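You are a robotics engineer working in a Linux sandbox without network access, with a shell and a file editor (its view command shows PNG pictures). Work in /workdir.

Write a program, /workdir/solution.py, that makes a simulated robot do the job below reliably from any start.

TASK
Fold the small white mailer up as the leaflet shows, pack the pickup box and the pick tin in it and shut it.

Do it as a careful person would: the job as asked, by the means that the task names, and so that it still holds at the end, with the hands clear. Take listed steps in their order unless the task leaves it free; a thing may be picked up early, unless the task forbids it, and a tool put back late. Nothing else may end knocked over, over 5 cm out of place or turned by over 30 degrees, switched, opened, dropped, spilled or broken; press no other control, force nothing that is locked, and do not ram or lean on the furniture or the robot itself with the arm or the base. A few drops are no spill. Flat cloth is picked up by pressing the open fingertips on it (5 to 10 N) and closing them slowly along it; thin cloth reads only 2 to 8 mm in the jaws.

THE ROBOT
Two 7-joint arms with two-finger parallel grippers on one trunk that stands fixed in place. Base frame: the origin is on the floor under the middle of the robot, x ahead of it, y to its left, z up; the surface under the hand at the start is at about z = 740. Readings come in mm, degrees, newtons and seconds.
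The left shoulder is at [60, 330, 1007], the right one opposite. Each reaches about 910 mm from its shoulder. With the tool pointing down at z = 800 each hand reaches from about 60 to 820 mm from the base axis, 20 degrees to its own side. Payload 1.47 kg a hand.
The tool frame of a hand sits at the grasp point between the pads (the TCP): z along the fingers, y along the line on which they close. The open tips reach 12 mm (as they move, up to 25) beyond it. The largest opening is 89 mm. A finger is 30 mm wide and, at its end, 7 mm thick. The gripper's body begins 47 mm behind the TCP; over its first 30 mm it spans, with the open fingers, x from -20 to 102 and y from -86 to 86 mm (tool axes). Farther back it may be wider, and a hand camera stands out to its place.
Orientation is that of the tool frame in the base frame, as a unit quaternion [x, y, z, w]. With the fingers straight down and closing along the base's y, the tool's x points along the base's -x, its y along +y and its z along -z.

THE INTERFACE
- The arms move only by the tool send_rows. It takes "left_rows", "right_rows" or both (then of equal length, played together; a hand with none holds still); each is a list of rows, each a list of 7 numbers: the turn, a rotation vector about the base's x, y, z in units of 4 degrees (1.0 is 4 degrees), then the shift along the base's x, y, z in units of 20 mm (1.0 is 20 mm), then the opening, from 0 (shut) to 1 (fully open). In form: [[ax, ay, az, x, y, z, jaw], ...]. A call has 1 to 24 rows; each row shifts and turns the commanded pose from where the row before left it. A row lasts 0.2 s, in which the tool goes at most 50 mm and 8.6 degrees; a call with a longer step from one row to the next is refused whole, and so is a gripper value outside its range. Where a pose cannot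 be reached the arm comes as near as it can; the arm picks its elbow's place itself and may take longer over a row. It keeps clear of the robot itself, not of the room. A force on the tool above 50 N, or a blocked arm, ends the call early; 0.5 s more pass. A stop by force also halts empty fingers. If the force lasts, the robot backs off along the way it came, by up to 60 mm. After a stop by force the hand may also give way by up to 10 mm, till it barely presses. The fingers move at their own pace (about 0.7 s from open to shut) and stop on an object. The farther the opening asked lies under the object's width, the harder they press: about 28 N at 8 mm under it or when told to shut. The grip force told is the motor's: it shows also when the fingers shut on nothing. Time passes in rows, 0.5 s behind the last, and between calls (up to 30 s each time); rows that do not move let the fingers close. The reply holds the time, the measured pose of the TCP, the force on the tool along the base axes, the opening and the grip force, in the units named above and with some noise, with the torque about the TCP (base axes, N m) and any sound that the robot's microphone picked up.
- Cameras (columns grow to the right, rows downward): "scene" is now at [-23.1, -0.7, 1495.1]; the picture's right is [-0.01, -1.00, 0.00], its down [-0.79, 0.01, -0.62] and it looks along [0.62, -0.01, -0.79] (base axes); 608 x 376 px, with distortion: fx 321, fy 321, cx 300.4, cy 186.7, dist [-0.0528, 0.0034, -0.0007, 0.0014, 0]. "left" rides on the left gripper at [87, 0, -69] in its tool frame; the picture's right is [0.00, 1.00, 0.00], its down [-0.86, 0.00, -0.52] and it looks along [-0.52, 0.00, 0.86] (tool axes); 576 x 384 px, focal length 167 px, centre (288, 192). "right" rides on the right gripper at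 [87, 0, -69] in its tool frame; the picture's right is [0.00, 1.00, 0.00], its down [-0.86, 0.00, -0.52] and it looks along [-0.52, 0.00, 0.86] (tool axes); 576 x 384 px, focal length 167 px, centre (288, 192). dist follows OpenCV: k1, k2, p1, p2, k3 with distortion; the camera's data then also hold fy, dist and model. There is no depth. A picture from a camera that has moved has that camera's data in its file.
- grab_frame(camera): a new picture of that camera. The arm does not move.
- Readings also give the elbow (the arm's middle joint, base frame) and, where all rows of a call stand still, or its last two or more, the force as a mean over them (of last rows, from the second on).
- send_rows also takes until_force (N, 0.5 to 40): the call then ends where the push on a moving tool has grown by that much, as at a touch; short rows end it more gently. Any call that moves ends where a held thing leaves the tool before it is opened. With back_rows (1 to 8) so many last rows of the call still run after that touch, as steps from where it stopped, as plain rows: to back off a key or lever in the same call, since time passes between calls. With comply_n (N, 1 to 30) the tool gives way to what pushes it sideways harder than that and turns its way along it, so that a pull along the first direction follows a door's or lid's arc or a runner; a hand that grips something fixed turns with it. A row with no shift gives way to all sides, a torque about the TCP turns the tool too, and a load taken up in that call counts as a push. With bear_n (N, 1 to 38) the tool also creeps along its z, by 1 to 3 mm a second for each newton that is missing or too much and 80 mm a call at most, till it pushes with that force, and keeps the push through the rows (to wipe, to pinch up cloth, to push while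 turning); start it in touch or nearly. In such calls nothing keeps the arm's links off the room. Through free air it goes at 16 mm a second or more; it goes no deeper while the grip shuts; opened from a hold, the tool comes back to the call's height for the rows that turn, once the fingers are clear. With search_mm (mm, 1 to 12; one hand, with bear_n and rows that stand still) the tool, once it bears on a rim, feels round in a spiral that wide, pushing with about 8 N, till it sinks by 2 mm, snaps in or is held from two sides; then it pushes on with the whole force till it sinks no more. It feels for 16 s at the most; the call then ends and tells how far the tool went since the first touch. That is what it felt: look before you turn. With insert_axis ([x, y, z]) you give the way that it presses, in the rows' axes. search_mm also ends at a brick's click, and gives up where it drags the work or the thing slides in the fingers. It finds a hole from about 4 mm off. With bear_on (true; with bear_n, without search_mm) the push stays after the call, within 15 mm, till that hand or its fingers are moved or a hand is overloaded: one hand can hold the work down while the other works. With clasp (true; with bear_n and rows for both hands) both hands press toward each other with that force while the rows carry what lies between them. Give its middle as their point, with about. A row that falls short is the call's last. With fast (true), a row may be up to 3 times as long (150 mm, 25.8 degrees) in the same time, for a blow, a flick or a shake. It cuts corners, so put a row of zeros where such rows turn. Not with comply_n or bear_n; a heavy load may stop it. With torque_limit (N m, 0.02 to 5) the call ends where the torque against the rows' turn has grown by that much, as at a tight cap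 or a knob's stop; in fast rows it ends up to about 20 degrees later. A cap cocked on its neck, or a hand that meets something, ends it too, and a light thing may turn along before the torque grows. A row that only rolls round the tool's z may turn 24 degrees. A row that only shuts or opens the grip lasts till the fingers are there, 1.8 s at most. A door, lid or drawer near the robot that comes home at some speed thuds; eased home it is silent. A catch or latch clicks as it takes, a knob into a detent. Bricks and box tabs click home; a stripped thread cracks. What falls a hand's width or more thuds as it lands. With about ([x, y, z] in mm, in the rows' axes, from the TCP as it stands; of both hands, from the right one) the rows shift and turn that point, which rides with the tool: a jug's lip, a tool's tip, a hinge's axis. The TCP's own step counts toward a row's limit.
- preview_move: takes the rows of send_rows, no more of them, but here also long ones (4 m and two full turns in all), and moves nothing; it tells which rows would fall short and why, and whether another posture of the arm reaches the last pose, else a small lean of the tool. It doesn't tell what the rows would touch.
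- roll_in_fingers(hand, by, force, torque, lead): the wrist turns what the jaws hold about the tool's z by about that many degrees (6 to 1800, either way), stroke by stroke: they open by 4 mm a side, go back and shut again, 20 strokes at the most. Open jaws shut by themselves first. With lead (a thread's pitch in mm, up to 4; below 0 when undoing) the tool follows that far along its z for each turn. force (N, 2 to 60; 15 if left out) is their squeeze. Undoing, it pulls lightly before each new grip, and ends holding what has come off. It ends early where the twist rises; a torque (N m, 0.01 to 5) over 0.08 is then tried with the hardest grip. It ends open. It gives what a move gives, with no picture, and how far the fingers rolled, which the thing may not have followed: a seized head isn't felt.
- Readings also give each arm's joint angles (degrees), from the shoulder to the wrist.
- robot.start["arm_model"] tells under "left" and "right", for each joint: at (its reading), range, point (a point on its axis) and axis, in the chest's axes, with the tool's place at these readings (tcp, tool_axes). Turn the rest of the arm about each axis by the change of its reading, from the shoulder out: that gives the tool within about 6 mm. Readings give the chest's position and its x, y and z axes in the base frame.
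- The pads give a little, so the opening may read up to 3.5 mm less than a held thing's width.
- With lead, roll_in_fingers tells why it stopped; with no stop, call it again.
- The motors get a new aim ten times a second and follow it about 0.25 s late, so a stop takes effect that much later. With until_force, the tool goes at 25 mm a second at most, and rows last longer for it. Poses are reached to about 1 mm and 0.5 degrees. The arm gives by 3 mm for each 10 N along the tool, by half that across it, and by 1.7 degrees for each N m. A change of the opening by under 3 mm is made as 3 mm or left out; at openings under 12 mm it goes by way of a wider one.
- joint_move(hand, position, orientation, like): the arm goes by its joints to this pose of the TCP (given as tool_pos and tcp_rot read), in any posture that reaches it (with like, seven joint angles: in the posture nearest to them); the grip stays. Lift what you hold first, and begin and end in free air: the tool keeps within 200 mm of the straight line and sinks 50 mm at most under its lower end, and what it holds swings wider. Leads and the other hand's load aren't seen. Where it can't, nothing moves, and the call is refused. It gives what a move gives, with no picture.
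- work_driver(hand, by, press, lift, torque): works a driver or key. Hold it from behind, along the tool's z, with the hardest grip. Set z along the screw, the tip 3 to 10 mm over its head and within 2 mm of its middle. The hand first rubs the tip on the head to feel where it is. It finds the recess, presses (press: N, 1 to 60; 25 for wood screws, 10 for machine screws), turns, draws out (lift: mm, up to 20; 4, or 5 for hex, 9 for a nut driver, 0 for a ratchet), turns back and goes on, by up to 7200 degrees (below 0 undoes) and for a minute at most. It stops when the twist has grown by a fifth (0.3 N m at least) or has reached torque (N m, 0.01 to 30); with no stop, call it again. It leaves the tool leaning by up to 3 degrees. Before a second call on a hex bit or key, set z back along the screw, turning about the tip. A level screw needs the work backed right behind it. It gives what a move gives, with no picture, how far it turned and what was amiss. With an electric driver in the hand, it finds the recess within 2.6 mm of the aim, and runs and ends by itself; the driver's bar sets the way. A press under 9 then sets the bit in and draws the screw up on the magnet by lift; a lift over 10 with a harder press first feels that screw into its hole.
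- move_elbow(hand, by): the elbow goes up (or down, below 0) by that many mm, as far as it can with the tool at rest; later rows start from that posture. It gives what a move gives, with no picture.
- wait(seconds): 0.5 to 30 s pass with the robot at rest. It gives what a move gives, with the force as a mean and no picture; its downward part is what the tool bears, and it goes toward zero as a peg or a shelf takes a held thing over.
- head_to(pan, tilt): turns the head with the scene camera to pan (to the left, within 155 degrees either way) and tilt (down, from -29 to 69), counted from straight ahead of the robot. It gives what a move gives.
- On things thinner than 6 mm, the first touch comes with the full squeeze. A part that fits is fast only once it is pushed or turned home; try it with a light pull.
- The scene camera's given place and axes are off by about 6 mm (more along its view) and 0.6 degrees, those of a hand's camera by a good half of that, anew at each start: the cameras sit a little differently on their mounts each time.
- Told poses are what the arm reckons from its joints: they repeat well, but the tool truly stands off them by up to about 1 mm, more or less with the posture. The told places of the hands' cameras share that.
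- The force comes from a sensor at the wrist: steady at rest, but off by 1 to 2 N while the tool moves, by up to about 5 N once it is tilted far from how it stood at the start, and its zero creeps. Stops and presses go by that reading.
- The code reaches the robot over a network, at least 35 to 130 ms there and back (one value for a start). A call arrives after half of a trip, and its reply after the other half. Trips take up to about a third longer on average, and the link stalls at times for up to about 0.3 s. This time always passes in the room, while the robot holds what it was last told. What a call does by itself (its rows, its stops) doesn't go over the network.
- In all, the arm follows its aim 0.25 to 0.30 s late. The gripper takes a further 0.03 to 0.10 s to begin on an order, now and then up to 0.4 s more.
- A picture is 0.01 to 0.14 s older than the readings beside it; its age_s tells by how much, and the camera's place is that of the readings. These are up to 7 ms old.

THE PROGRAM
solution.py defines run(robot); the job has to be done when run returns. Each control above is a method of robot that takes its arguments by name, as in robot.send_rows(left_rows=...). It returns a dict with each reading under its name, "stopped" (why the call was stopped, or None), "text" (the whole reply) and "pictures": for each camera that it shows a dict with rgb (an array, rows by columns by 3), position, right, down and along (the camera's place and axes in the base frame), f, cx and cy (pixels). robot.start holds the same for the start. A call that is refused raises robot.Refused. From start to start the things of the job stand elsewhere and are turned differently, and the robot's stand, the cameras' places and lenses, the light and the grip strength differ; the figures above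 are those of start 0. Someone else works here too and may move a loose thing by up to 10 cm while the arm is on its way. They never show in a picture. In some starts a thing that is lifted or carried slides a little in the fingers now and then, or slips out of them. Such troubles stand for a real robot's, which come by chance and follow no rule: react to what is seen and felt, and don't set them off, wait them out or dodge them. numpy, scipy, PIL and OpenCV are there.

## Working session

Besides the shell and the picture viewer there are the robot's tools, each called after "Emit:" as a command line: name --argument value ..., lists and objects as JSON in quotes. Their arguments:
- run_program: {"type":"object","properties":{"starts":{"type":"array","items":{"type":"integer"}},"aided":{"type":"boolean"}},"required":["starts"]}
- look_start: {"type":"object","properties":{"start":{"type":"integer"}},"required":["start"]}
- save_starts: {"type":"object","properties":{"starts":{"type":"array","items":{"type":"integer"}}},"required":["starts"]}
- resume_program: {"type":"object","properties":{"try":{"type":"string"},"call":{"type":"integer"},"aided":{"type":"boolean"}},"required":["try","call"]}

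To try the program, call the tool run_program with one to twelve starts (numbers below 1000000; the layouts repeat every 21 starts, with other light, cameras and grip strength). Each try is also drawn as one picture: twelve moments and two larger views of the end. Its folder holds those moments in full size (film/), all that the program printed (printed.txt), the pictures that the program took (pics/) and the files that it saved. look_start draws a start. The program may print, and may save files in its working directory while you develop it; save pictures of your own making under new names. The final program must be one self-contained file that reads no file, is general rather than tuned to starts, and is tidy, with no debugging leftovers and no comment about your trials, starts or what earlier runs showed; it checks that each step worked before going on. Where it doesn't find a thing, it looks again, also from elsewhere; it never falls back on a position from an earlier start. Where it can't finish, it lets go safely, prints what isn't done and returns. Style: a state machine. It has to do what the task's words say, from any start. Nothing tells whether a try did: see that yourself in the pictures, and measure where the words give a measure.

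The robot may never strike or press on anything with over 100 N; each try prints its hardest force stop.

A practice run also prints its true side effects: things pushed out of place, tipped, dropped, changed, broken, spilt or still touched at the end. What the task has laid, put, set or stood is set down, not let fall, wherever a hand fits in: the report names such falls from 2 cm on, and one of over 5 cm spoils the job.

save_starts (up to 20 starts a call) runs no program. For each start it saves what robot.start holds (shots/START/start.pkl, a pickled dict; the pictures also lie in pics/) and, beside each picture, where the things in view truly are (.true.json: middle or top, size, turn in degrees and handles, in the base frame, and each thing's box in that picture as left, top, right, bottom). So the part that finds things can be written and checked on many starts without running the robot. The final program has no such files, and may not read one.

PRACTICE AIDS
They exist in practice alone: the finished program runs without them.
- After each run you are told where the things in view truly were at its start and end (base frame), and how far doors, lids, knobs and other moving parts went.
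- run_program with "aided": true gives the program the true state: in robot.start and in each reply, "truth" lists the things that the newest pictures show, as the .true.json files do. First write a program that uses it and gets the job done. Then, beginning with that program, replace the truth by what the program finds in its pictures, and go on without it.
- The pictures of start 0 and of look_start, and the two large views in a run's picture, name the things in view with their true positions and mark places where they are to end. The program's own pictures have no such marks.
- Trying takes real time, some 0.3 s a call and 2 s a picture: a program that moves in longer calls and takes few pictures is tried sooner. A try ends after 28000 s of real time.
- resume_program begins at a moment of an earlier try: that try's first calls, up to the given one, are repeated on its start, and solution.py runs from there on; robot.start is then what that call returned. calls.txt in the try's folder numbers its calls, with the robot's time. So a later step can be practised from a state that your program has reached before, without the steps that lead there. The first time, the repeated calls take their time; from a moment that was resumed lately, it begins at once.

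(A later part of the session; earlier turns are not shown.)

```bash
cd /workdir; cat src/p3_eyes.py src/p4_plan.py
```

```text
# ---------------------------------------------------------------- seeing

FRINGE = 0.4  # pixels by which a colour spreads beyond its edge


class Chart:
    """A grid over the table's plane; rows run along x and columns along y."""

    def __init__(self, x_range, y_range, cell):
        self.low, self.cell = vec(x_range[0], y_range[0]), cell
        self.x, self.y = np.meshgrid(np.arange(*x_range, cell), np.arange(*y_range, cell), indexing="ij")
        self.points = np.stack([self.x, self.y, np.full(self.x.shape, TABLE)], -1)

    def cells(self, points):
        return ((np.asarray(points)[..., :2] - self.low) / self.cell)[..., ::-1]

    def cover(self, outlines):
        return painted(self.x.shape, [self.cells(outline) for outline in outlines])


def painted(shape, outlines):
    """A mask of the polygons, which are given as (column, row)."""
    mask = np.zeros(shape, np.uint8)
    for outline in outlines:
        cv2.fillPoly(mask, [np.round(np.clip(outline, -5000, 5000) * 16).astype(np.int32)], 1, shift=4)
    return mask


def grown(mask, cells):
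    return cv2.dilate(mask, cv2.getStructuringElement(cv2.MORPH_ELLIPSE, (2 * cells + 1, 2 * cells + 1)))


def sampled(image, pixels, outside=np.nan):
    flat = np.asarray(pixels, np.float32).reshape(-1, pixels.shape[-2], 2)
    values = cv2.remap(image.astype(np.float32), flat, None, cv2.INTER_LINEAR, borderValue=outside)
    return values.reshape(pixels.shape[:-1])


class View:
    """A picture. Its warmth is log(red / blue) less that of the wooden table: card is colder, the tin warmer."""

    def __init__(self, camera, picture, mounts, edge=None):
        self.camera, self.picture, self.mounts = camera, picture, mounts
        self.position = np.asarray(picture["position"], float)
        self.axes = Rotation.from_matrix([picture["right"], picture["down"], picture["along"]]).as_matrix()
        self.rgb = cv2.GaussianBlur(picture["rgb"].astype(np.float32), (0, 0), 0.6) + 2
        self.edge = edge or table_edge(self)
        table = self.project(Chart((self.edge + 15, self.edge + 290), (-450, 450), 6).points)
        self.warmth, self.green = np.log(self.rgb[..., 0] / self.rgb[..., 2]), np.log(self.rgb[..., 1] / self.rgb[..., 0])
        warmth, green, red = (sampled(image, table) for image in (self.warmth, self.green, self.rgb[..., 0]))
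        require(np.isfinite(warmth).sum() > 100, "the table is out of the camera's view")
        lit = red > 0.6 * np.nanpercentile(red, 80)
        wood = lit & (np.abs(warmth - np.percentile(warmth[lit], 80)) < 0.12)
        self.warmth -= np.median(warmth[wood])
        self.green -= np.median(green[wood])
        self.brightness = self.rgb.max(-1) / np.median(red[wood])
        self.dark = (self.brightness < 0.27) & (self.green < 0.55)

    def project(self, points, mount=None):
        """Pixels of points in the base frame; mount tells how the camera sits off its told pose."""
        mount = self.mounts[self.camera] if mount is None else mount
        local = (points - self.position) @ (cv2.Rodrigues(np.radians(mount[3:]))[0] @ self.axes).T + mount[:3]
        depth = np.maximum(local[..., 2], 1)
        x, y = local[..., 0] / depth, local[..., 1] / depth
        lens = self.picture
        if lens.get("dist") is not None:
            k1, k2, p1, p2, k3 = lens["dist"]
            r = np.minimum(x * x + y * y, 3)
            scale = 1 + r * (k1 + r * (k2 + r * k3))
            x, y = (x * scale + 2 * p1 * x * y + p2 * (r + 2 * x * x),
                    y * scale + p1 * (r + 2 * y * y) + 2 * p2 * x * y)
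        return np.stack([lens["cx"] - 0.5 + lens["f"] * x, lens["cy"] - 0.5 + lens.get("fy", lens["f"]) * y], -1)

    def tinted(self, tint):
        return (self.warmth > tint[0]) & (self.warmth < tint[1]) & ~self.dark

    def wooden(self):
        return self.tinted((-0.16, 0.25))

    def marked(self, mark):
        """The pixels in the colour that tells an item from all else on the table."""
        if mark == "teal":
            return (self.green > 0.3) & ~self.dark
        return (self.green < -0.08) & (self.brightness > 0.5)

    def shows_on_card(self, mark, region):
        """Whether a mark is there in a region of white card, on which colours look paler."""
        green = self.green[(region > 0) & ~self.dark]
        return len(green) > 200 and np.mean((green - np.median(green)) * (1 if mark == "teal" else -1) > 0.15) > 0.04

    def spot(self, item, near, span):
        """Where an item lies within span (x, y) of near, and the match. Its shape in the picture depends on its place."""
        for reach in (span, (30, 30)):
            near = self.search(item.faces, item.tint, near, reach, item.yaws, 2.5, item.mark)[0]
        yaws = near.yaw + np.linspace(-8, 8, 9) if len(item.yaws) > 1 else item.yaws
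        return self.search(item.faces, item.tint, near, (5, 5), yaws, 2.5 if self.camera == "scene" else 1, item.mark)

    def shows_whole(self, item, place):
        pixels = self.project(place.to_base(item.faces[0].corners))
        return bool((pixels > 10).all() and (pixels < np.subtract(self.dark.shape[::-1], 10)).all())

    def covering(self, outline):
        """The pixels within a polygon in the base frame, as far as it lies before the camera."""
        points = np.vstack([np.linspace(a, b, 30) for a, b in zip(outline, np.roll(outline, -1, 0))])
        ahead = points[(points - self.position) @ self.axes[2] > 15]
        return painted(self.dark.shape, [self.project(ahead)] if len(ahead) else [])

    def facing(self, faces, place):
        eye = place.to_local(self.position)
        return sorted((face for face in faces if (eye - face.corners[0]) @ face.normal > 0),
                      key=lambda face: -np.linalg.norm(eye - face.corners.mean(0)))

    def silhouette(self, faces, place):
        return painted(self.dark.shape, [self.project(place.to_base(face.corners)) for face in faces])

    def outline(self, faces, place):
        """Points on the firm edges where the thing's tint ends, and the normals in the picture that point out of it."""
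        points, ahead, plain, mask = [], [], [], np.zeros(self.dark.shape)
        for face in self.facing(faces, place):
            mask[self.silhouette([face], place) > 0] = 1 if face.plain else -1
            for a, b in zip(face.corners, np.roll(face.corners, 1, 0)) if face.firm else ():
                count = max(1, round(np.linalg.norm(b - a) / 5))
                points += [a + (b - a) * (k + 0.5) / count for k in range(count)]
                ahead += [unit(b - a)] * count
                plain += [face.plain] * count
        points = np.array(points)
        pixels = self.project(place.to_base(points))
        along = self.project(place.to_base(points + ahead)) - pixels
        normals = along[:, ::-1] * (1, -1) / (np.linalg.norm(along, axis=1, keepdims=True) + 1e-9)
        plus, minus = (sampled(mask, pixels[:, None] + normals[:, None] * k * vec(2, 3.5, 5)[:, None]) for k in (1, -1))
        outward, inward = ((inside[:, 0] > 0.8) & np.where(plain, np.abs(outside).max(1) < 0.2, outside[:, 0] < -0.8)
                           for inside, outside in ((minus, plus), (plus, minus)))
        keep = outward | inward
        return points[keep], (normals * np.where(outward, 1, -1)[:, None])[keep]

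    def edges(self, pixels, normals, tint, span):
        """How far out along each normal the tint gives way to the table: nan where it doesn't, inf where hidden."""
        offsets = np.arange(-span - 2, span + 2.01, 0.5)
        probes = pixels[:, None] + normals[:, None] * offsets[:, None]
        sign = 1 if tint[1] < 0 else -1
        warmth = sampled(self.warmth, probes) * sign
        rise = np.nan_to_num(warmth[:, 6:-2] - warmth[:, 2:-6])
        rise[~(np.abs(warmth[:, 8:]) < 0.2)] = 0
        best = np.argmax(rise - 0.06 * np.abs(offsets[4:-4]) / span, 1)
        found = np.full(len(pixels), np.nan)
        for i in np.flatnonzero(rise[np.arange(len(best)), best] > 0.12):
            slope = np.diff(warmth[i, best[i]:best[i] + 9])
            if np.isfinite(slope).all():
                found[i] = np.average(offsets[best[i]:best[i] + 8] + 0.25, weights=np.maximum(slope, 0) ** 2) - FRINGE
        near = probes[:, np.abs(offsets) <= 3]
        found[~(sampled(self.dark, near).max(1) < 0.3)] = np.inf
        return found

    def search(self, faces, tint, near, span, yaws, cell=5, mark=None):
        """Where, within span (x, y) of near, a patch of that tint has the thing's shape, and the match (1 at best)."""
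        size = max(np.abs(face.corners).max() for face in faces) * 1.2 + 40
        low, high = np.subtract(near[:2], span), np.add(near[:2], span)
        chart = Chart((low[0] - size, high[0] + size), (low[1] - size, high[1] + size), cell)
        stencil = Chart((near.x - size, near.x + size), (near.y - size, near.y + size), cell)
        pixels = self.project(chart.points)
        marked = self.marked(mark) if mark else np.zeros_like(self.dark)
        patch, table, colour = (sampled(mask, pixels, 0) for mask in (self.tinted(tint) | marked, self.wooden() & ~marked, marked))

        def share(image, mask):
            return cv2.matchTemplate(np.float32(image), np.float32(mask / mask.sum()), cv2.TM_CCORR)

        best = (-1, near)
        for yaw in yaws:
            place = Place(near.x, near.y, yaw)
            shape = stencil.cover([self.shadow(place.to_base(face.corners)) for face in faces])
            match = share(patch, shape & grown(1 - shape, 6)) * share(table, grown(shape, 4) - shape)
            if mark:
                match *= np.minimum(share(colour * (chart.x > self.edge), shape) / 0.15, 1)
            _, score, _, (column, row) = cv2.minMaxLoc(match)
            best = max(best, (score, Place(low[0] + row * cell, low[1] + column * cell, yaw)))
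        return best[1], best[0]

    def shadow(self, points):
        """Where the rays through these points meet the table."""
        drop = np.maximum(self.position[2] - points[:, 2:], 20)
        return self.position + (points - self.position) * (self.position[2] - TABLE) / drop


def fit(views, faces, tint, place, calibrate=False):
    """Lays the thing's outline on the edges in the views; gives its place and the share of the outline found there.

    With calibrate the cameras' mounts are fitted too, and kept if the outline is found.
    """
    mounts = dict(views[0].mounts)
    free = sorted({view.camera for view in views}) if calibrate else []
    spread = np.array([[6, 6, 6, 0.6, 0.6, 0.6] if camera == "scene" else [4, 4, 4, 0.4, 0.4, 0.4]
                       for camera in free]).ravel()
    guess = np.r_[place, np.zeros(len(spread))]

    def unpack(values):
        return Place(*values[:3]), mounts | {camera: values[3 + 6 * i:9 + 6 * i] for i, camera in enumerate(free)}

    def misfit(values, marks):
        at, fitted = unpack(values)
        errors = [((view.project(at.to_base(points), fitted[view.camera]) - pixels) * normals).sum(1)
                  for view, points, pixels, normals in marks]
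        return np.concatenate(errors + [values[3:] / spread * 0.5, (values[:3] - place) * 0.01])

    outlines = [view.outline(faces, place) for view in views]
    for span in (12, 8, 4, 3, 2):
        at, fitted = unpack(guess)
        marks, visible = [], 0
        for view, (points, normals) in zip(views, outlines):
            if len(points):
                pixels = view.project(at.to_base(points), fitted[view.camera])
                found = view.edges(pixels, normals, tint, span / 2 + 1 if view.camera == "scene" else span)
                good = np.isfinite(found)
                marks.append((view, points[good], (pixels + normals * np.nan_to_num(found, posinf=0)[:, None])[good],
                              normals[good]))
                visible += np.sum(~np.isinf(found))
        if sum(len(mark[1]) for mark in marks) < 12:
            return place, 0.0
        guess = least_squares(misfit, guess, loss="cauchy", f_scale=span / 4, args=(marks,), max_nfev=15).x
    share = np.sum(np.abs(misfit(guess, marks)[:-3 - len(spread)]) < 1.3) / visible
    at, fitted = unpack(guess)
    if calibrate and share > 0.6:
        views[0].mounts.update(fitted)
    return at, share


def table_edge(view):
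    """The x of the table's front edge, where the bright top begins."""
    chart = Chart((250, 620), (-350, 350), 2)
    red = sampled(view.rgb[..., 0], view.project(chart.points))
    return chart.x[2 + np.argmax(np.nanmedian(red[4:] - red[:-4], 1)), 0]


# ---------------------------------------------------------------- where to work

def rectangle(u0, u1, v0, v1):
    return np.array([(u0, v0, 0), (u1, v0, 0), (u1, v1, 0), (u0, v1, 0)], float)


# The room that the mailer and the fingers take on the table, and that the hands take above it.
SIDE_WALLS = rectangle(-56, 56, -213, 213)
BLANK = [SIDE_WALLS, rectangle(-113, 212, -130, 130), rectangle(212, 270, -72, 72)]
ROOM_TURNED = BLANK + [rectangle(270, 345, -25, 25), rectangle(-170, -112, -70, 50), rectangle(-100, 100, -160, 160)]
ROOM_SQUARE = [SIDE_WALLS, rectangle(-125, 190, -200, 200), rectangle(-22, 22, -250, 250)]
AIR_TURNED = [rectangle(270, 380, -40, 60), rectangle(-120, -30, 100, 180), rectangle(-330, -112, -70, 60)]
AIR_SQUARE = [rectangle(-60, 125, -340, 340)]

TURNED_YAW = -80  # With the lid pointing to the right, its far edge is within reach.
SHOULDERS = {hand: vec(60, 330 * hand) for hand in HANDS}


class Slide(NamedTuple):
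    """A move of the flat blank with a finger in each of two opposite inner corners of its outline."""
    start: Place
    end: Place
    corners: dict


class Layout:
    """The table with what stands on it, and the places chosen for the work."""

    def __init__(self, view, edge, blank, items):
        self.edge, self.blank = edge, blank
        self.chart = Chart((edge + 15, edge + 520), (-680, 680), 4)
        wood = sampled(view.wooden(), view.project(self.chart.points), 0) > 0.5
        known = self.chart.cover([blank.to_base(outline) for outline in BLANK] + [
            view.shadow(place.to_base(face.corners)) for item, place in items.items() for face in item.faces])
        self.taken = cv2.morphologyEx(np.uint8(~wood & (grown(known, 4) == 0)), cv2.MORPH_OPEN, np.ones((4, 4)))
        self.free = cv2.distanceTransform(1 - self.taken, cv2.DIST_L2, 5) * self.chart.cell
        self.turned, self.square = min(self.choices(), key=lambda places: self.cost(*places, items))

    def choices(self):
        turned_x, square_x = (float(np.clip(500, self.edge + least, self.edge + most))
                              for least, most in ((78, 115), (60, 140)))
        square_ys = (0,) if square_x < 490 else (-20, 0, 20)
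        for y in range(-60, 121, 15):
            if y < 0 or np.linalg.norm((turned_x, y) - SHOULDERS[RIGHT]) < 610:
                yield from ((Place(turned_x, y, TURNED_YAW), Place(square_x, square_y)) for square_y in square_ys)

    def cost(self, turned, square, items):
        room = self.room(self.blank, turned, square)
        air = self.swept(AIR_TURNED, turned) | self.swept(AIR_SQUARE, square)
        crowding = np.maximum(20 - self.free[(room | air) > 0], 0).sum() / 20
        in_way = sum(self.overlaps(room, item, place) for item, place in items.items())
        return crowding + 12 * in_way + 0.15 * abs(square.y) + 0.05 * abs(turned.y - 30)

    def swept(self, outlines, start, end=None):
        places = [start.toward(end, share) for share in np.linspace(0, 1, 12)] if end else [start]
        return self.chart.cover([place.to_base(outline) for place in places for outline in outlines])

    def room(self, flat, turned, square):
        """The room needed from now on; flat and turned are None once the mailer has left these places."""
        room = self.swept(ROOM_SQUARE, square)
        if turned:
            room |= self.swept(ROOM_TURNED, turned) | self.swept([SIDE_WALLS], turned, square)
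        if flat:
            room |= self.swept(BLANK, flat, turned)
        return room

    def footprint(self, item, place):
        return self.chart.cover([place.to_base(item.faces[0].corners)])

    def overlaps(self, room, item, place):
        return bool((grown(self.footprint(item, place), 1) & room).any())

    def spot_for(self, item, place, hand, room):
        """The nearest place for an item that is clear of this room and leaves space for the hand."""
        clear = cv2.distanceTransform(1 - room, cv2.DIST_L2, 5) * self.chart.cell
        x, y = self.chart.x, self.chart.y
        good = ((clear > item.radius + 20) & (self.free > item.radius + 45) & (x > self.edge + 70)
                & (np.hypot(x - SHOULDERS[hand][0], y - SHOULDERS[hand][1]) < 660) & (hand * y > 0))
        require(good.any(), f"there is no room for the {item.name}")
        nearest = np.argmin(np.where(good, np.hypot(x - place.x, y - place.y), np.inf))
        return Place(x.flat[nearest], y.flat[nearest], place.yaw)

    def strain(self, slide):
        """By how much a slide comes too near to the limits of the table or the arms."""
        places = [slide.start.toward(slide.end, share) for share in np.linspace(0, 1, 7)]
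        paths = {hand: np.array([place.to_base(slide.corners[hand])[:2] for place in places]) for hand in HANDS}
        worst = max(paths[RIGHT][:, 1] - paths[LEFT][:, 1] - 10)
        for hand, path in paths.items():
            # A finger may slide off the table's edge, but would catch on it on the way back.
            catching = np.minimum(self.edge + 8 - path[:-1, 0], 5 * (path[-1, 0] - path[:-1, 0]))
            worst = max(worst, *catching, *(np.linalg.norm(path - SHOULDERS[hand], axis=1) - 700))
        return worst

    def best_slide(self, start, end):
        slides = [Slide(start, end, {hand: hand * vec(u, v, 0) for hand in HANDS})
                  for v in (140, -140) for u in (-71, 71)]
        return min(slides, key=self.strain)

    def next_slide(self, start):
        """A slide to the turned place, or to a place on the way if no pair of corners serves all along."""
        direct = self.best_slide(start, self.turned)
        if self.strain(direct) <= 0:
            return direct
        stops = [Place(self.edge + x, start.toward(self.turned, 0.5).y, start.toward(self.turned, share).yaw)
                 for x in range(110, 201, 15) for share in (0, 0.25, 0.5, 0.75, 1)]

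        def worst(slide):
            return max(self.strain(slide), self.strain(self.best_slide(slide.end, self.turned)))

        first = min((self.best_slide(start, stop) for stop in stops), key=worst)
        return first if worst(first) < self.strain(direct) - 5 else direct
```

```bash
cd /workdir; sed -n 1,420p src/p5_job.py
```

```text
# ---------------------------------------------------------------- hand poses at the mailer

def behind(point, out, lean, jaw=0, depth=0, step=12):
    """Pushing toward the base from the direction out, the wrist leaning away from it.

    The point is on the front edge of the shut fingers, or on the far pad of the open ones, depth above its end.
    """
    rot = upright(Y if out[0] else X, out, lean)
    across = np.sign(rot[:, 1] @ out) * (-jaw / 2 if jaw else 6.5)
    return jaws_at(np.asarray(point, float) + across * rot[:, 1] + depth * rot[:, 2], rot, jaw, step)


def on_end_wall(end, v, angle, lean, out=1.5, step=12):
    """Pushing near the top of the back or front wall as it stands at this angle."""
    up, outward = vec(end * cosd(angle), 0, sind(angle)), vec(end * sind(angle), 0, -cosd(angle))
    radius = np.interp(angle, (100, 140), (50, 52))
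    return behind(vec(end * 54, v, 1.5) + radius * up + out * outward, end * X, lean, step=step)


def on_ear(side, end, angle, step=15):
    """Pushing an ear as it stands at this angle; the wrist leans clear of the lid and of the other hand."""
    if end > 0:
        swing, lean = np.interp(angle, (0, 30, 60, 90, 120), (0, 10, 30, 60, 85)), np.interp(angle, (30, 120), (35, 28))
    else:
        swing, lean = np.interp(angle, (60, 150), (0, -50)), np.interp(angle, (60, 150), (20, 25))
    along, normal = vec(-end * sind(angle), side * cosd(angle), 0), vec(end * cosd(angle), side * sind(angle), 0)
    rot = upright(side * Y, vec(-sind(swing), side * cosd(swing), 0), lean)
    return against(vec(end * 56, side * 85, 24) + 36 * along + 1.5 * normal, normal, rot, step)


def at_side_wall(side, w, z, lean=0, step=15):
    """The inner edge of the shut finger ends at (w, z), the wrist leaning outward."""
    rot = upright(-side * Y, side * Y, lean)
    return Way(vec(0, side * w, z) - 15 * rot[:, 0], rot, 0, step)


def astride(side, inner, z, outer, lean=0, step=8):
    """The jaws across a side wall: the inner pad's end at (inner, z), the outer one's at w = outer."""
    jaw = (outer - inner) / cosd(lean)
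    middle = vec(0, side * (inner + outer) / 2, z - jaw / 2 * sind(lean))
    return jaws_at(middle, upright(-X, side * Y, lean), jaw, step)


def lid_axes(tilt):
    """Along the lid from its hinge, and out of its inner face. The lid is shut at a tilt of 0 and upright at 90."""
    return vec(-cosd(tilt), 0, sind(tilt)), vec(-sind(tilt), 0, -cosd(tilt))


def on_lid(tilt, along, v=0, depth=0):
    up, inward = lid_axes(tilt)
    return vec(54.6, v, 60.7) + along * up + depth * inward


def on_flap(tilt, fold, along, clear=0):
    """A point on the flap's outer face, or clear of it."""
    ahead, inward = lid_axes(tilt - fold)
    return on_lid(tilt, 104.8) + along * ahead - (1.5 + clear) * inward


def beside_lid(side, tilt, w, depth, jaw, swing=0, step=15):
    """Reaching in from the side with the jaws across the lid; the front pad ends at w, depth before the lid.

    The wrist is swung round to the front by swing.
    """
    up, inward = lid_axes(tilt)
    wrist, front = cosd(swing) * side * Y + sind(swing) * inward, cosd(swing) * inward - sind(swing) * side * Y
    rot = tool(-wrist * cosd(18) - up * sind(18), up)
    return jaws_at(on_lid(tilt, 55, side * w, depth) - jaw / 2 * front, rot, jaw, step)


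def spanning(rear, front, step):
    """The left hand from above, with the ends of its two pads at these points."""
    return jaws_at((rear + front) / 2, tool(np.cross(Y, rear - front), -Y), np.linalg.norm(rear - front), step)


def over_crease(tilt, fold):
    """One pad on the lid and one on the flap, which keeps the flap folded as the lid comes down."""
    return spanning(on_lid(tilt, np.interp(tilt, (70, 92), (78, 91)), 0, -1.5), on_flap(tilt, fold, 33), 12)


def backward(slope):
    return vec(cosd(slope), 0, -sind(slope))


# ---------------------------------------------------------------- the job

class State(Enum):
    SURVEY = auto()
    TURN_BLANK = auto()
    LIFT_LID = auto()
    BACK_WALL = auto()
    LIFT_FRONT = auto()
    FRONT_WALL = auto()
    SQUARE_UP = auto()
    RIGHT_EARS = auto()
    LEFT_EARS = auto()
    LEFT_WALL = auto()
    RIGHT_WALL = auto()
    PACK_BOX = auto()
    PACK_TIN = auto()
    WINGS = auto()
    SHUT_LID = auto()
    DONE = auto()


class Job:
    """The state machine. Each step looks, acts, checks the result and names the next state, or raises Setback."""

    ATTEMPTS = 4
    PASSES = 12  # A state also repeats after moving an item aside, and for each further slide of the blank.

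    def __init__(self, robot):
        self.robot, self.arms = robot, Arms(robot)
        self.mounts = {camera: np.zeros(6) for camera in ("scene", "left", "right")}
        self.edge = self.layout = self.mailer = None
        self.folds, self.loose, self.items = {}, set(), {}
        self.state, self.setbacks = State.SURVEY, Counter()

    def run(self):
        passes = Counter()
        while self.state is not State.DONE:
            passes[self.state] += 1
            if self.setbacks[self.state] >= self.ATTEMPTS or passes[self.state] > self.PASSES:
                print("Not done:", ", ".join(s.name for s in State if self.state.value <= s.value < State.DONE.value))
                return
            try:
                self.state = self.step()
            except (Setback, self.robot.Refused) as trouble:
                print(f"{self.state.name}: {trouble}")
                self.setbacks[self.state] += 1
                self.let_go()
        print("The mailer is folded, packed and shut.")

    def step(self):
        return {
            State.SURVEY: self.survey,
            State.TURN_BLANK: self.turn_blank,
            State.LIFT_LID: self.lift_lid,
            State.BACK_WALL: self.back_wall,
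            State.LIFT_FRONT: self.lift_front,
            State.FRONT_WALL: self.front_wall,
            State.SQUARE_UP: self.square_up,
            State.RIGHT_EARS: lambda: self.ears(RIGHT, State.LEFT_EARS),
            State.LEFT_EARS: lambda: self.ears(LEFT, State.LEFT_WALL),
            State.LEFT_WALL: self.left_wall,
            State.RIGHT_WALL: self.right_wall,
            State.PACK_BOX: self.pack_box,
            State.PACK_TIN: self.pack_tin,
            State.WINGS: self.wings,
            State.SHUT_LID: self.shut_lid,
        }[self.state]()

    # ---- looking

    def view(self, camera):
        return View(camera, self.robot.grab_frame(camera=camera)["pictures"][camera], self.mounts, self.edge)

    def locate(self, *hands):
        """Measures where the mailer is with these hands' cameras, and works in its frame from now on."""
        for hand in hands:
            self.arms.settle(hand)
        faces = mailer_faces(self.folds, self.loose)
        views = [self.view(NAME[hand]) for hand in hands]
        place, share = fit(views, faces, CARD_TINT, self.mailer)
        if share < 0.6:
            views.append(self.view("scene"))
            yaws = self.mailer.yaw + np.arange(-48, 49, 6)
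            guesses = [view.search(faces, CARD_TINT, self.mailer, (140, 140), yaws)[0] for view in views]
            place, share = max([(place, share)] + [fit(views, faces, CARD_TINT, guess) for guess in guesses],
                               key=lambda result: result[1])
            require(share > 0.45, "the mailer is not to be seen")
        self.mailer = self.arms.frame = place
        return views

    def confirm(self, *hands):
        """Looks once more from close by; the mailer has to be about where it was."""
        before = self.mailer
        self.locate(*hands)
        require(self.mailer.distance(before) < 15 and abs(wrap(self.mailer.yaw - before.yaw)) < 6, "the mailer has moved")

    def bare(self, views, otherwise):
        """Whether the table shows where the mailer would, if its creases stood otherwise."""
        table = rectangle(self.edge + 8, self.edge + 330, -420, 420) + TABLE * Z
        card = total = 0
        for view in views:
            region = view.silhouette(mailer_faces(self.folds | otherwise), self.mailer) & view.covering(table)
            region = (region > grown(view.silhouette(mailer_faces(self.folds), self.mailer), 3)) & ~view.dark
            card, total = card + np.sum(region & view.tinted(CARD_TINT)), total + np.sum(region)
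        return total < 30 or card / total < 0.35

    def find(self, item, views):
        """Where the item lies on the table, by the first of these views that shows it, or None."""
        near, span = (self.items[item], (130, 130)) if self.items[item] else (Place(self.edge + 200, 0), (200, 600))
        for view in views:
            place, match = view.spot(item, near, span)
            if match > (0.25 if view.camera == "scene" else 0.4) and view.shows_whole(item, place):
                return place
        return None

    # ---- hands

    def park(self, hand, camera=90):
        """Takes a hand up and aside, into a good posture. Its camera's heading: 0 ahead, 90 outward, -90 inward."""
        arms = self.arms
        arms.frame = Place(min(self.mailer.x - 50, self.edge + 90), self.mailer.y)
        tip, spot = arms.aim(hand).tip, vec(0, hand * 270, 250)
        arms.go(hand, Way(vec(tip[0], tip[1], max(tip[2], 130))), Way(spot, arms.unwound(hand)))
        arms.settle(hand)
        arms.repose(hand, Way(spot, upright(heading(hand * camera))))
        arms.frame = self.mailer

    def let_go(self):
        """Opens the jaws and draws each hand back along its fingers, last the one that holds the mailer down."""
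        arms = self.arms

        def draw_back(hand):
            tip, rot = arms.local(*arms.measured(hand))
            jaw = np.clip(arms.width(hand) + 12, 70 * (tip[2] > 90), OPEN)
            arms.go(hand, Way(tip, rot, jaw, rows=3), Way(tip - (tip[2] < 200) * 90 * rot[:, 2], step=15))

        hands = sorted(HANDS, key=lambda hand: arms.force(hand)[2])
        for action in (draw_back, lambda hand: self.mailer and self.park(hand, 0)):
            for hand in hands:
                try:
                    action(hand)
                except (Setback, self.robot.Refused) as trouble:
                    print(f"While letting go: {trouble}")

    def pinch(self, hand, what):
        self.arms.go(hand, Way(jaw=0, rows=3))
        require(1.5 < self.arms.width(hand) < 6, f"the {what} is not in the jaws")

    def crease(self, hand, end, v, first, last):
        """Bends an end wall far over, so that it springs back to about upright."""
        arms = self.arms
        zero = arms.force(hand)
        arms.go(hand, *(on_end_wall(end, v, angle, 42) for angle in first),
                *(on_end_wall(end, v, angle, lean) for angle, lean in ((120, 40), (140, 33), (155, 28))))
        for angle in last:
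            if np.linalg.norm(arms.force(hand) - zero) < 27:
                arms.go(hand, on_end_wall(end, v, angle, 25, step=5))
        resisted = np.linalg.norm(arms.force(hand) - zero) > 4
        arms.go(hand, *(on_end_wall(end, v, angle, lean, 4, 20) for angle, lean in ((150, 30), (120, 40), (90, 42))),
                behind((end * 115, v, 45), end * X, 42, step=20))
        require(resisted, "the wall was not under the finger")

    def steady(self, hand):
        """One hand holds the base down, leaning out of the other's way."""
        rot = upright(hand * Y, hand * Y, 20)
        self.arms.go(hand, Way((-10, hand * 60, 120), rot, 0))
        self.arms.hold_down(hand, (0, hand * 30, CARD), rot, 22)

    @staticmethod
    def lookout(hand):
        return Way((0, hand * 150, 150), upright(hand * Y), 0)

    # ---- finding things and making room

    def survey(self):
        arms = self.arms
        arms.frame = Place(0, 0)
        for hand in HANDS:
            arms.repose(hand, Way((340, hand * 500, 250), upright(hand * Y)))
        self.robot.head_to(pan=(0, 15, -15)[self.setbacks[State.SURVEY] % 3], tilt=54)
        self.edge = None
        scene = self.view("scene")
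        self.edge, faces = scene.edge, mailer_faces({})
        place, score = scene.search(faces, CARD_TINT, Place(self.edge + 180, 0), (200, 320), range(-180, 180, 6))
        require(score > 0.5, "the mailer is not to be seen")
        place = fit([scene], faces, CARD_TINT, place)[0]

        # Two views by each hand tell both where the blank is and how the cameras sit on their mounts.
        views, arms.frame = [scene], Place(min(place.x, self.edge + 150, 580), place.y)
        for cameras in ({hand: hand * Y for hand in HANDS}, {hand: X for hand in HANDS}):
            arms.move({hand: [Way((0, hand * 140, 170), upright(cameras[hand]), 0), Way(rows=2)] for hand in HANDS})
            views += [self.view(NAME[hand]) for hand in HANDS]
        self.mailer, share = fit(views, faces, CARD_TINT, place, calibrate=True)
        require(share > 0.8, "the pictures of the mailer do not agree")
        self.edge = table_edge(scene)
        self.items = dict.fromkeys((BOX, TIN))
        self.items = {item: self.find(item, views) for item in self.items}
        require(all(self.items.values()), "the pickup box or the pick tin is not to be seen")
        self.layout = Layout(scene, self.edge, self.mailer, self.items)
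        return State.TURN_BLANK

    def make_room(self, views):
        """Moves aside an item that lies where the mailer or the fingers are going to be; tells whether it did."""
        flat = self.mailer if self.state is State.TURN_BLANK else None
        turned = self.layout.turned if self.state.value <= State.SQUARE_UP.value else None
        room = self.layout.room(flat, turned, self.layout.square if turned else self.mailer)
        for item in self.items:
            self.items[item] = self.find(item, views) or self.items[item]
            if not self.items[item]:
                self.look_around_for(item)
                return True
        for item, place in self.items.items():
            if self.layout.overlaps(room, item, place):
                others = sum(self.layout.footprint(other, at) for other, at in self.items.items() if other is not item)
                hand = self.pick(item)
                spot = self.layout.spot_for(item, self.arms.frame, hand, room | others)
                self.arms.go(hand, Way((0, 0, 20), step=10), holding=True)
                self.arms.frame = spot
                self.arms.go(hand, Way((0, 0, 20), step=20), holding=True)
                self.set_down(hand, item, (0, 0, 0))
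                self.items[item] = spot
                self.park(hand)
                return True
        return False

    def pick(self, item):
        """Grips an item where it lies, in whose frame the arms are then; gives the hand that holds it."""
        arms = self.arms
        if not self.items[item]:
            self.look_around_for(item)
        hand = LEFT if self.items[item].y > self.mailer.y else RIGHT

        def gripped_at(place, camera):
            return Place(place.x, place.y, camera + (item is BOX) * wrap(place.yaw - camera, 180))

        grip = gripped_at(self.items[item], hand * (-105 if item is BOX else -135))
        self.park(-hand)
        self.park(hand, hand * grip.yaw)
        jaw, heights = item.width + 26, [110, 38]
        for _ in range(6):
            arms.frame = grip
            arms.go(hand, jaws_at((0, 0, heights[0]), upright(X), jaw), Way(rows=2))
            seen = self.find(item, [self.view(NAME[hand])])
            if seen or heights[0] > 100:
                self.items[item] = seen
                require(seen, f"the {item.name} is no longer there")
            heights = heights[1:] if seen and seen.distance(grip) < 25 else [110, 38]
            grip = gripped_at(self.items[item], grip.yaw)
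            if not heights:
                break
        require(not heights, f"the {item.name} does not stay put")
        arms.frame = grip
        require(not arms.go(hand, jaws_at((0, 0, 26), upright(X), jaw), jaws_at((0, 0, 7), upright(X), jaw, 5),
                            until_force=6), f"a finger came down on the {item.name}")
        arms.go(hand, jaws_at((0, 0, 7), upright(X), item.width).but(jaw=0), Way(rows=2))
        require(abs(arms.width(hand) - item.width) < 4, f"the {item.name} is not squarely in the jaws")
        return hand

    def look_around_for(self, item):
        """Searches the whole table, with the hands out of the head's view and then with the hands' cameras."""
        arms = self.arms
        for hand in HANDS:
            self.park(hand)
        arms.frame = Place(0, 0)
        arms.move({hand: [Way((340, hand * 500, 250))] for hand in HANDS})
        self.items[item] = self.find(item, [self.view("scene")])
        for y in (380, 220):
            if not self.items[item]:
                arms.move({hand: [Way((self.edge + 60, hand * y, 250), upright(X), OPEN)] for hand in HANDS})
                self.items[item] = self.find(item, [self.view(NAME[hand]) for hand in HANDS])
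        require(self.items[item], f"the {item.name} is not to be seen")

    def set_down(self, hand, item, point):
        """Lowers the held item until it stands at this point, and lets go of it."""
        arms, rot = self.arms, self.arms.aim(hand).rot
        low = jaws_at(np.add(point, (0, 0, 4)), rot, item.width, 5).but(jaw=0)
        arms.go(hand, low, holding=True, until_force=4)
        require(arms.tip(hand)[2] < low.tip[2] + 14, f"the {item.name} came down on something")
        tip = arms.tip(hand)
        arms.go(hand, Way(tip, jaw=item.width + 8), Way(rows=2), Way(tip + 38 * Z, step=15))

    # ---- the end walls

    def turn_blank(self):
        arms = self.arms
        if self.make_room(self.locate(*HANDS)):
            return self.state
        slide = self.layout.next_slide(self.mailer)
        middle = slide.start.toward(slide.end, 0.5).yaw
        rots = {hand: upright(X if abs(wrap(hand * middle + 10)) < 90 else -X) for hand in HANDS}
        for hand in HANDS:
            self.park(hand, hand * (self.mailer.yaw + 180 * (rots[hand][0, 0] < 0)))

        def fingers(spread, z, step=40):
            return {hand: Way(corner + spread * np.sign(corner) + z * Z, rots[hand], 0, step)
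                    for hand, corner in slide.corners.items()}

        def move(*stations, **options):
            arms.move({hand: [station[hand] for station in stations] for hand in HANDS}, **options)

        move(fingers(10, 150), fingers(10, 70))
        self.confirm(*HANDS)
        move(fingers(10, 9), fingers(10, 3, 6), fingers(3, 1.5, 4), fingers(3, -0.7, 1))
        grip, route = fingers(-1, -0.7, 3), [self.mailer.toward(slide.end, share) for share in np.linspace(0, 1, 15)[1:]]
        move(grip, *({hand: self.carried(grip[hand], place) for hand in HANDS} for place in route), grazing=True)
        self.mailer = arms.frame = route[-1]
        move(fingers(5, 0), fingers(10, 70), fingers(10, 150))
        self.locate(*HANDS)
        require(self.mailer.distance(slide.end) < 12 and abs(wrap(self.mailer.yaw - slide.end.yaw)) < 5,
                "the mailer did not follow the fingers")
        return State.LIFT_LID if slide.end is self.layout.turned else self.state

    def carried(self, way, place):
        """Where a waypoint on the mailer gets to when the mailer moves to this place."""
        return Way(self.mailer.to_local(place.to_base(way.tip)), turn(Z, place.yaw - self.mailer.yaw) @ way.rot)

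    def hold_for_back_wall(self):
        """The left hand holds the base down, leaning clear of the lid. False if an item had to be moved first."""
        arms, rot = self.arms, upright(Y, -X, 37)
        for hand in HANDS:
            self.park(hand, hand * (self.mailer.yaw + 90))
        arms.move({LEFT: [Way((-60, 60, 150), upright(Y), 0)], RIGHT: [Way((270, -40, 170), upright(Y), 0)]})
        if self.make_room(self.locate(*HANDS)):
            return False
        arms.go(LEFT, Way((-40, 0, 110), rot, 0))
        arms.hold_down(LEFT, (-20, 0, CARD), rot, 18, (3, 0))
        self.confirm(RIGHT)
        return True

    def prise_flap(self):
        """Lifts the blank's far edge by a pad's friction on it, so that it stays a little off the table."""
        arms = self.arms

        def pad(clear, z, step):
            return behind((270 + clear, 0, z), X, 6, 70, step=step)
```

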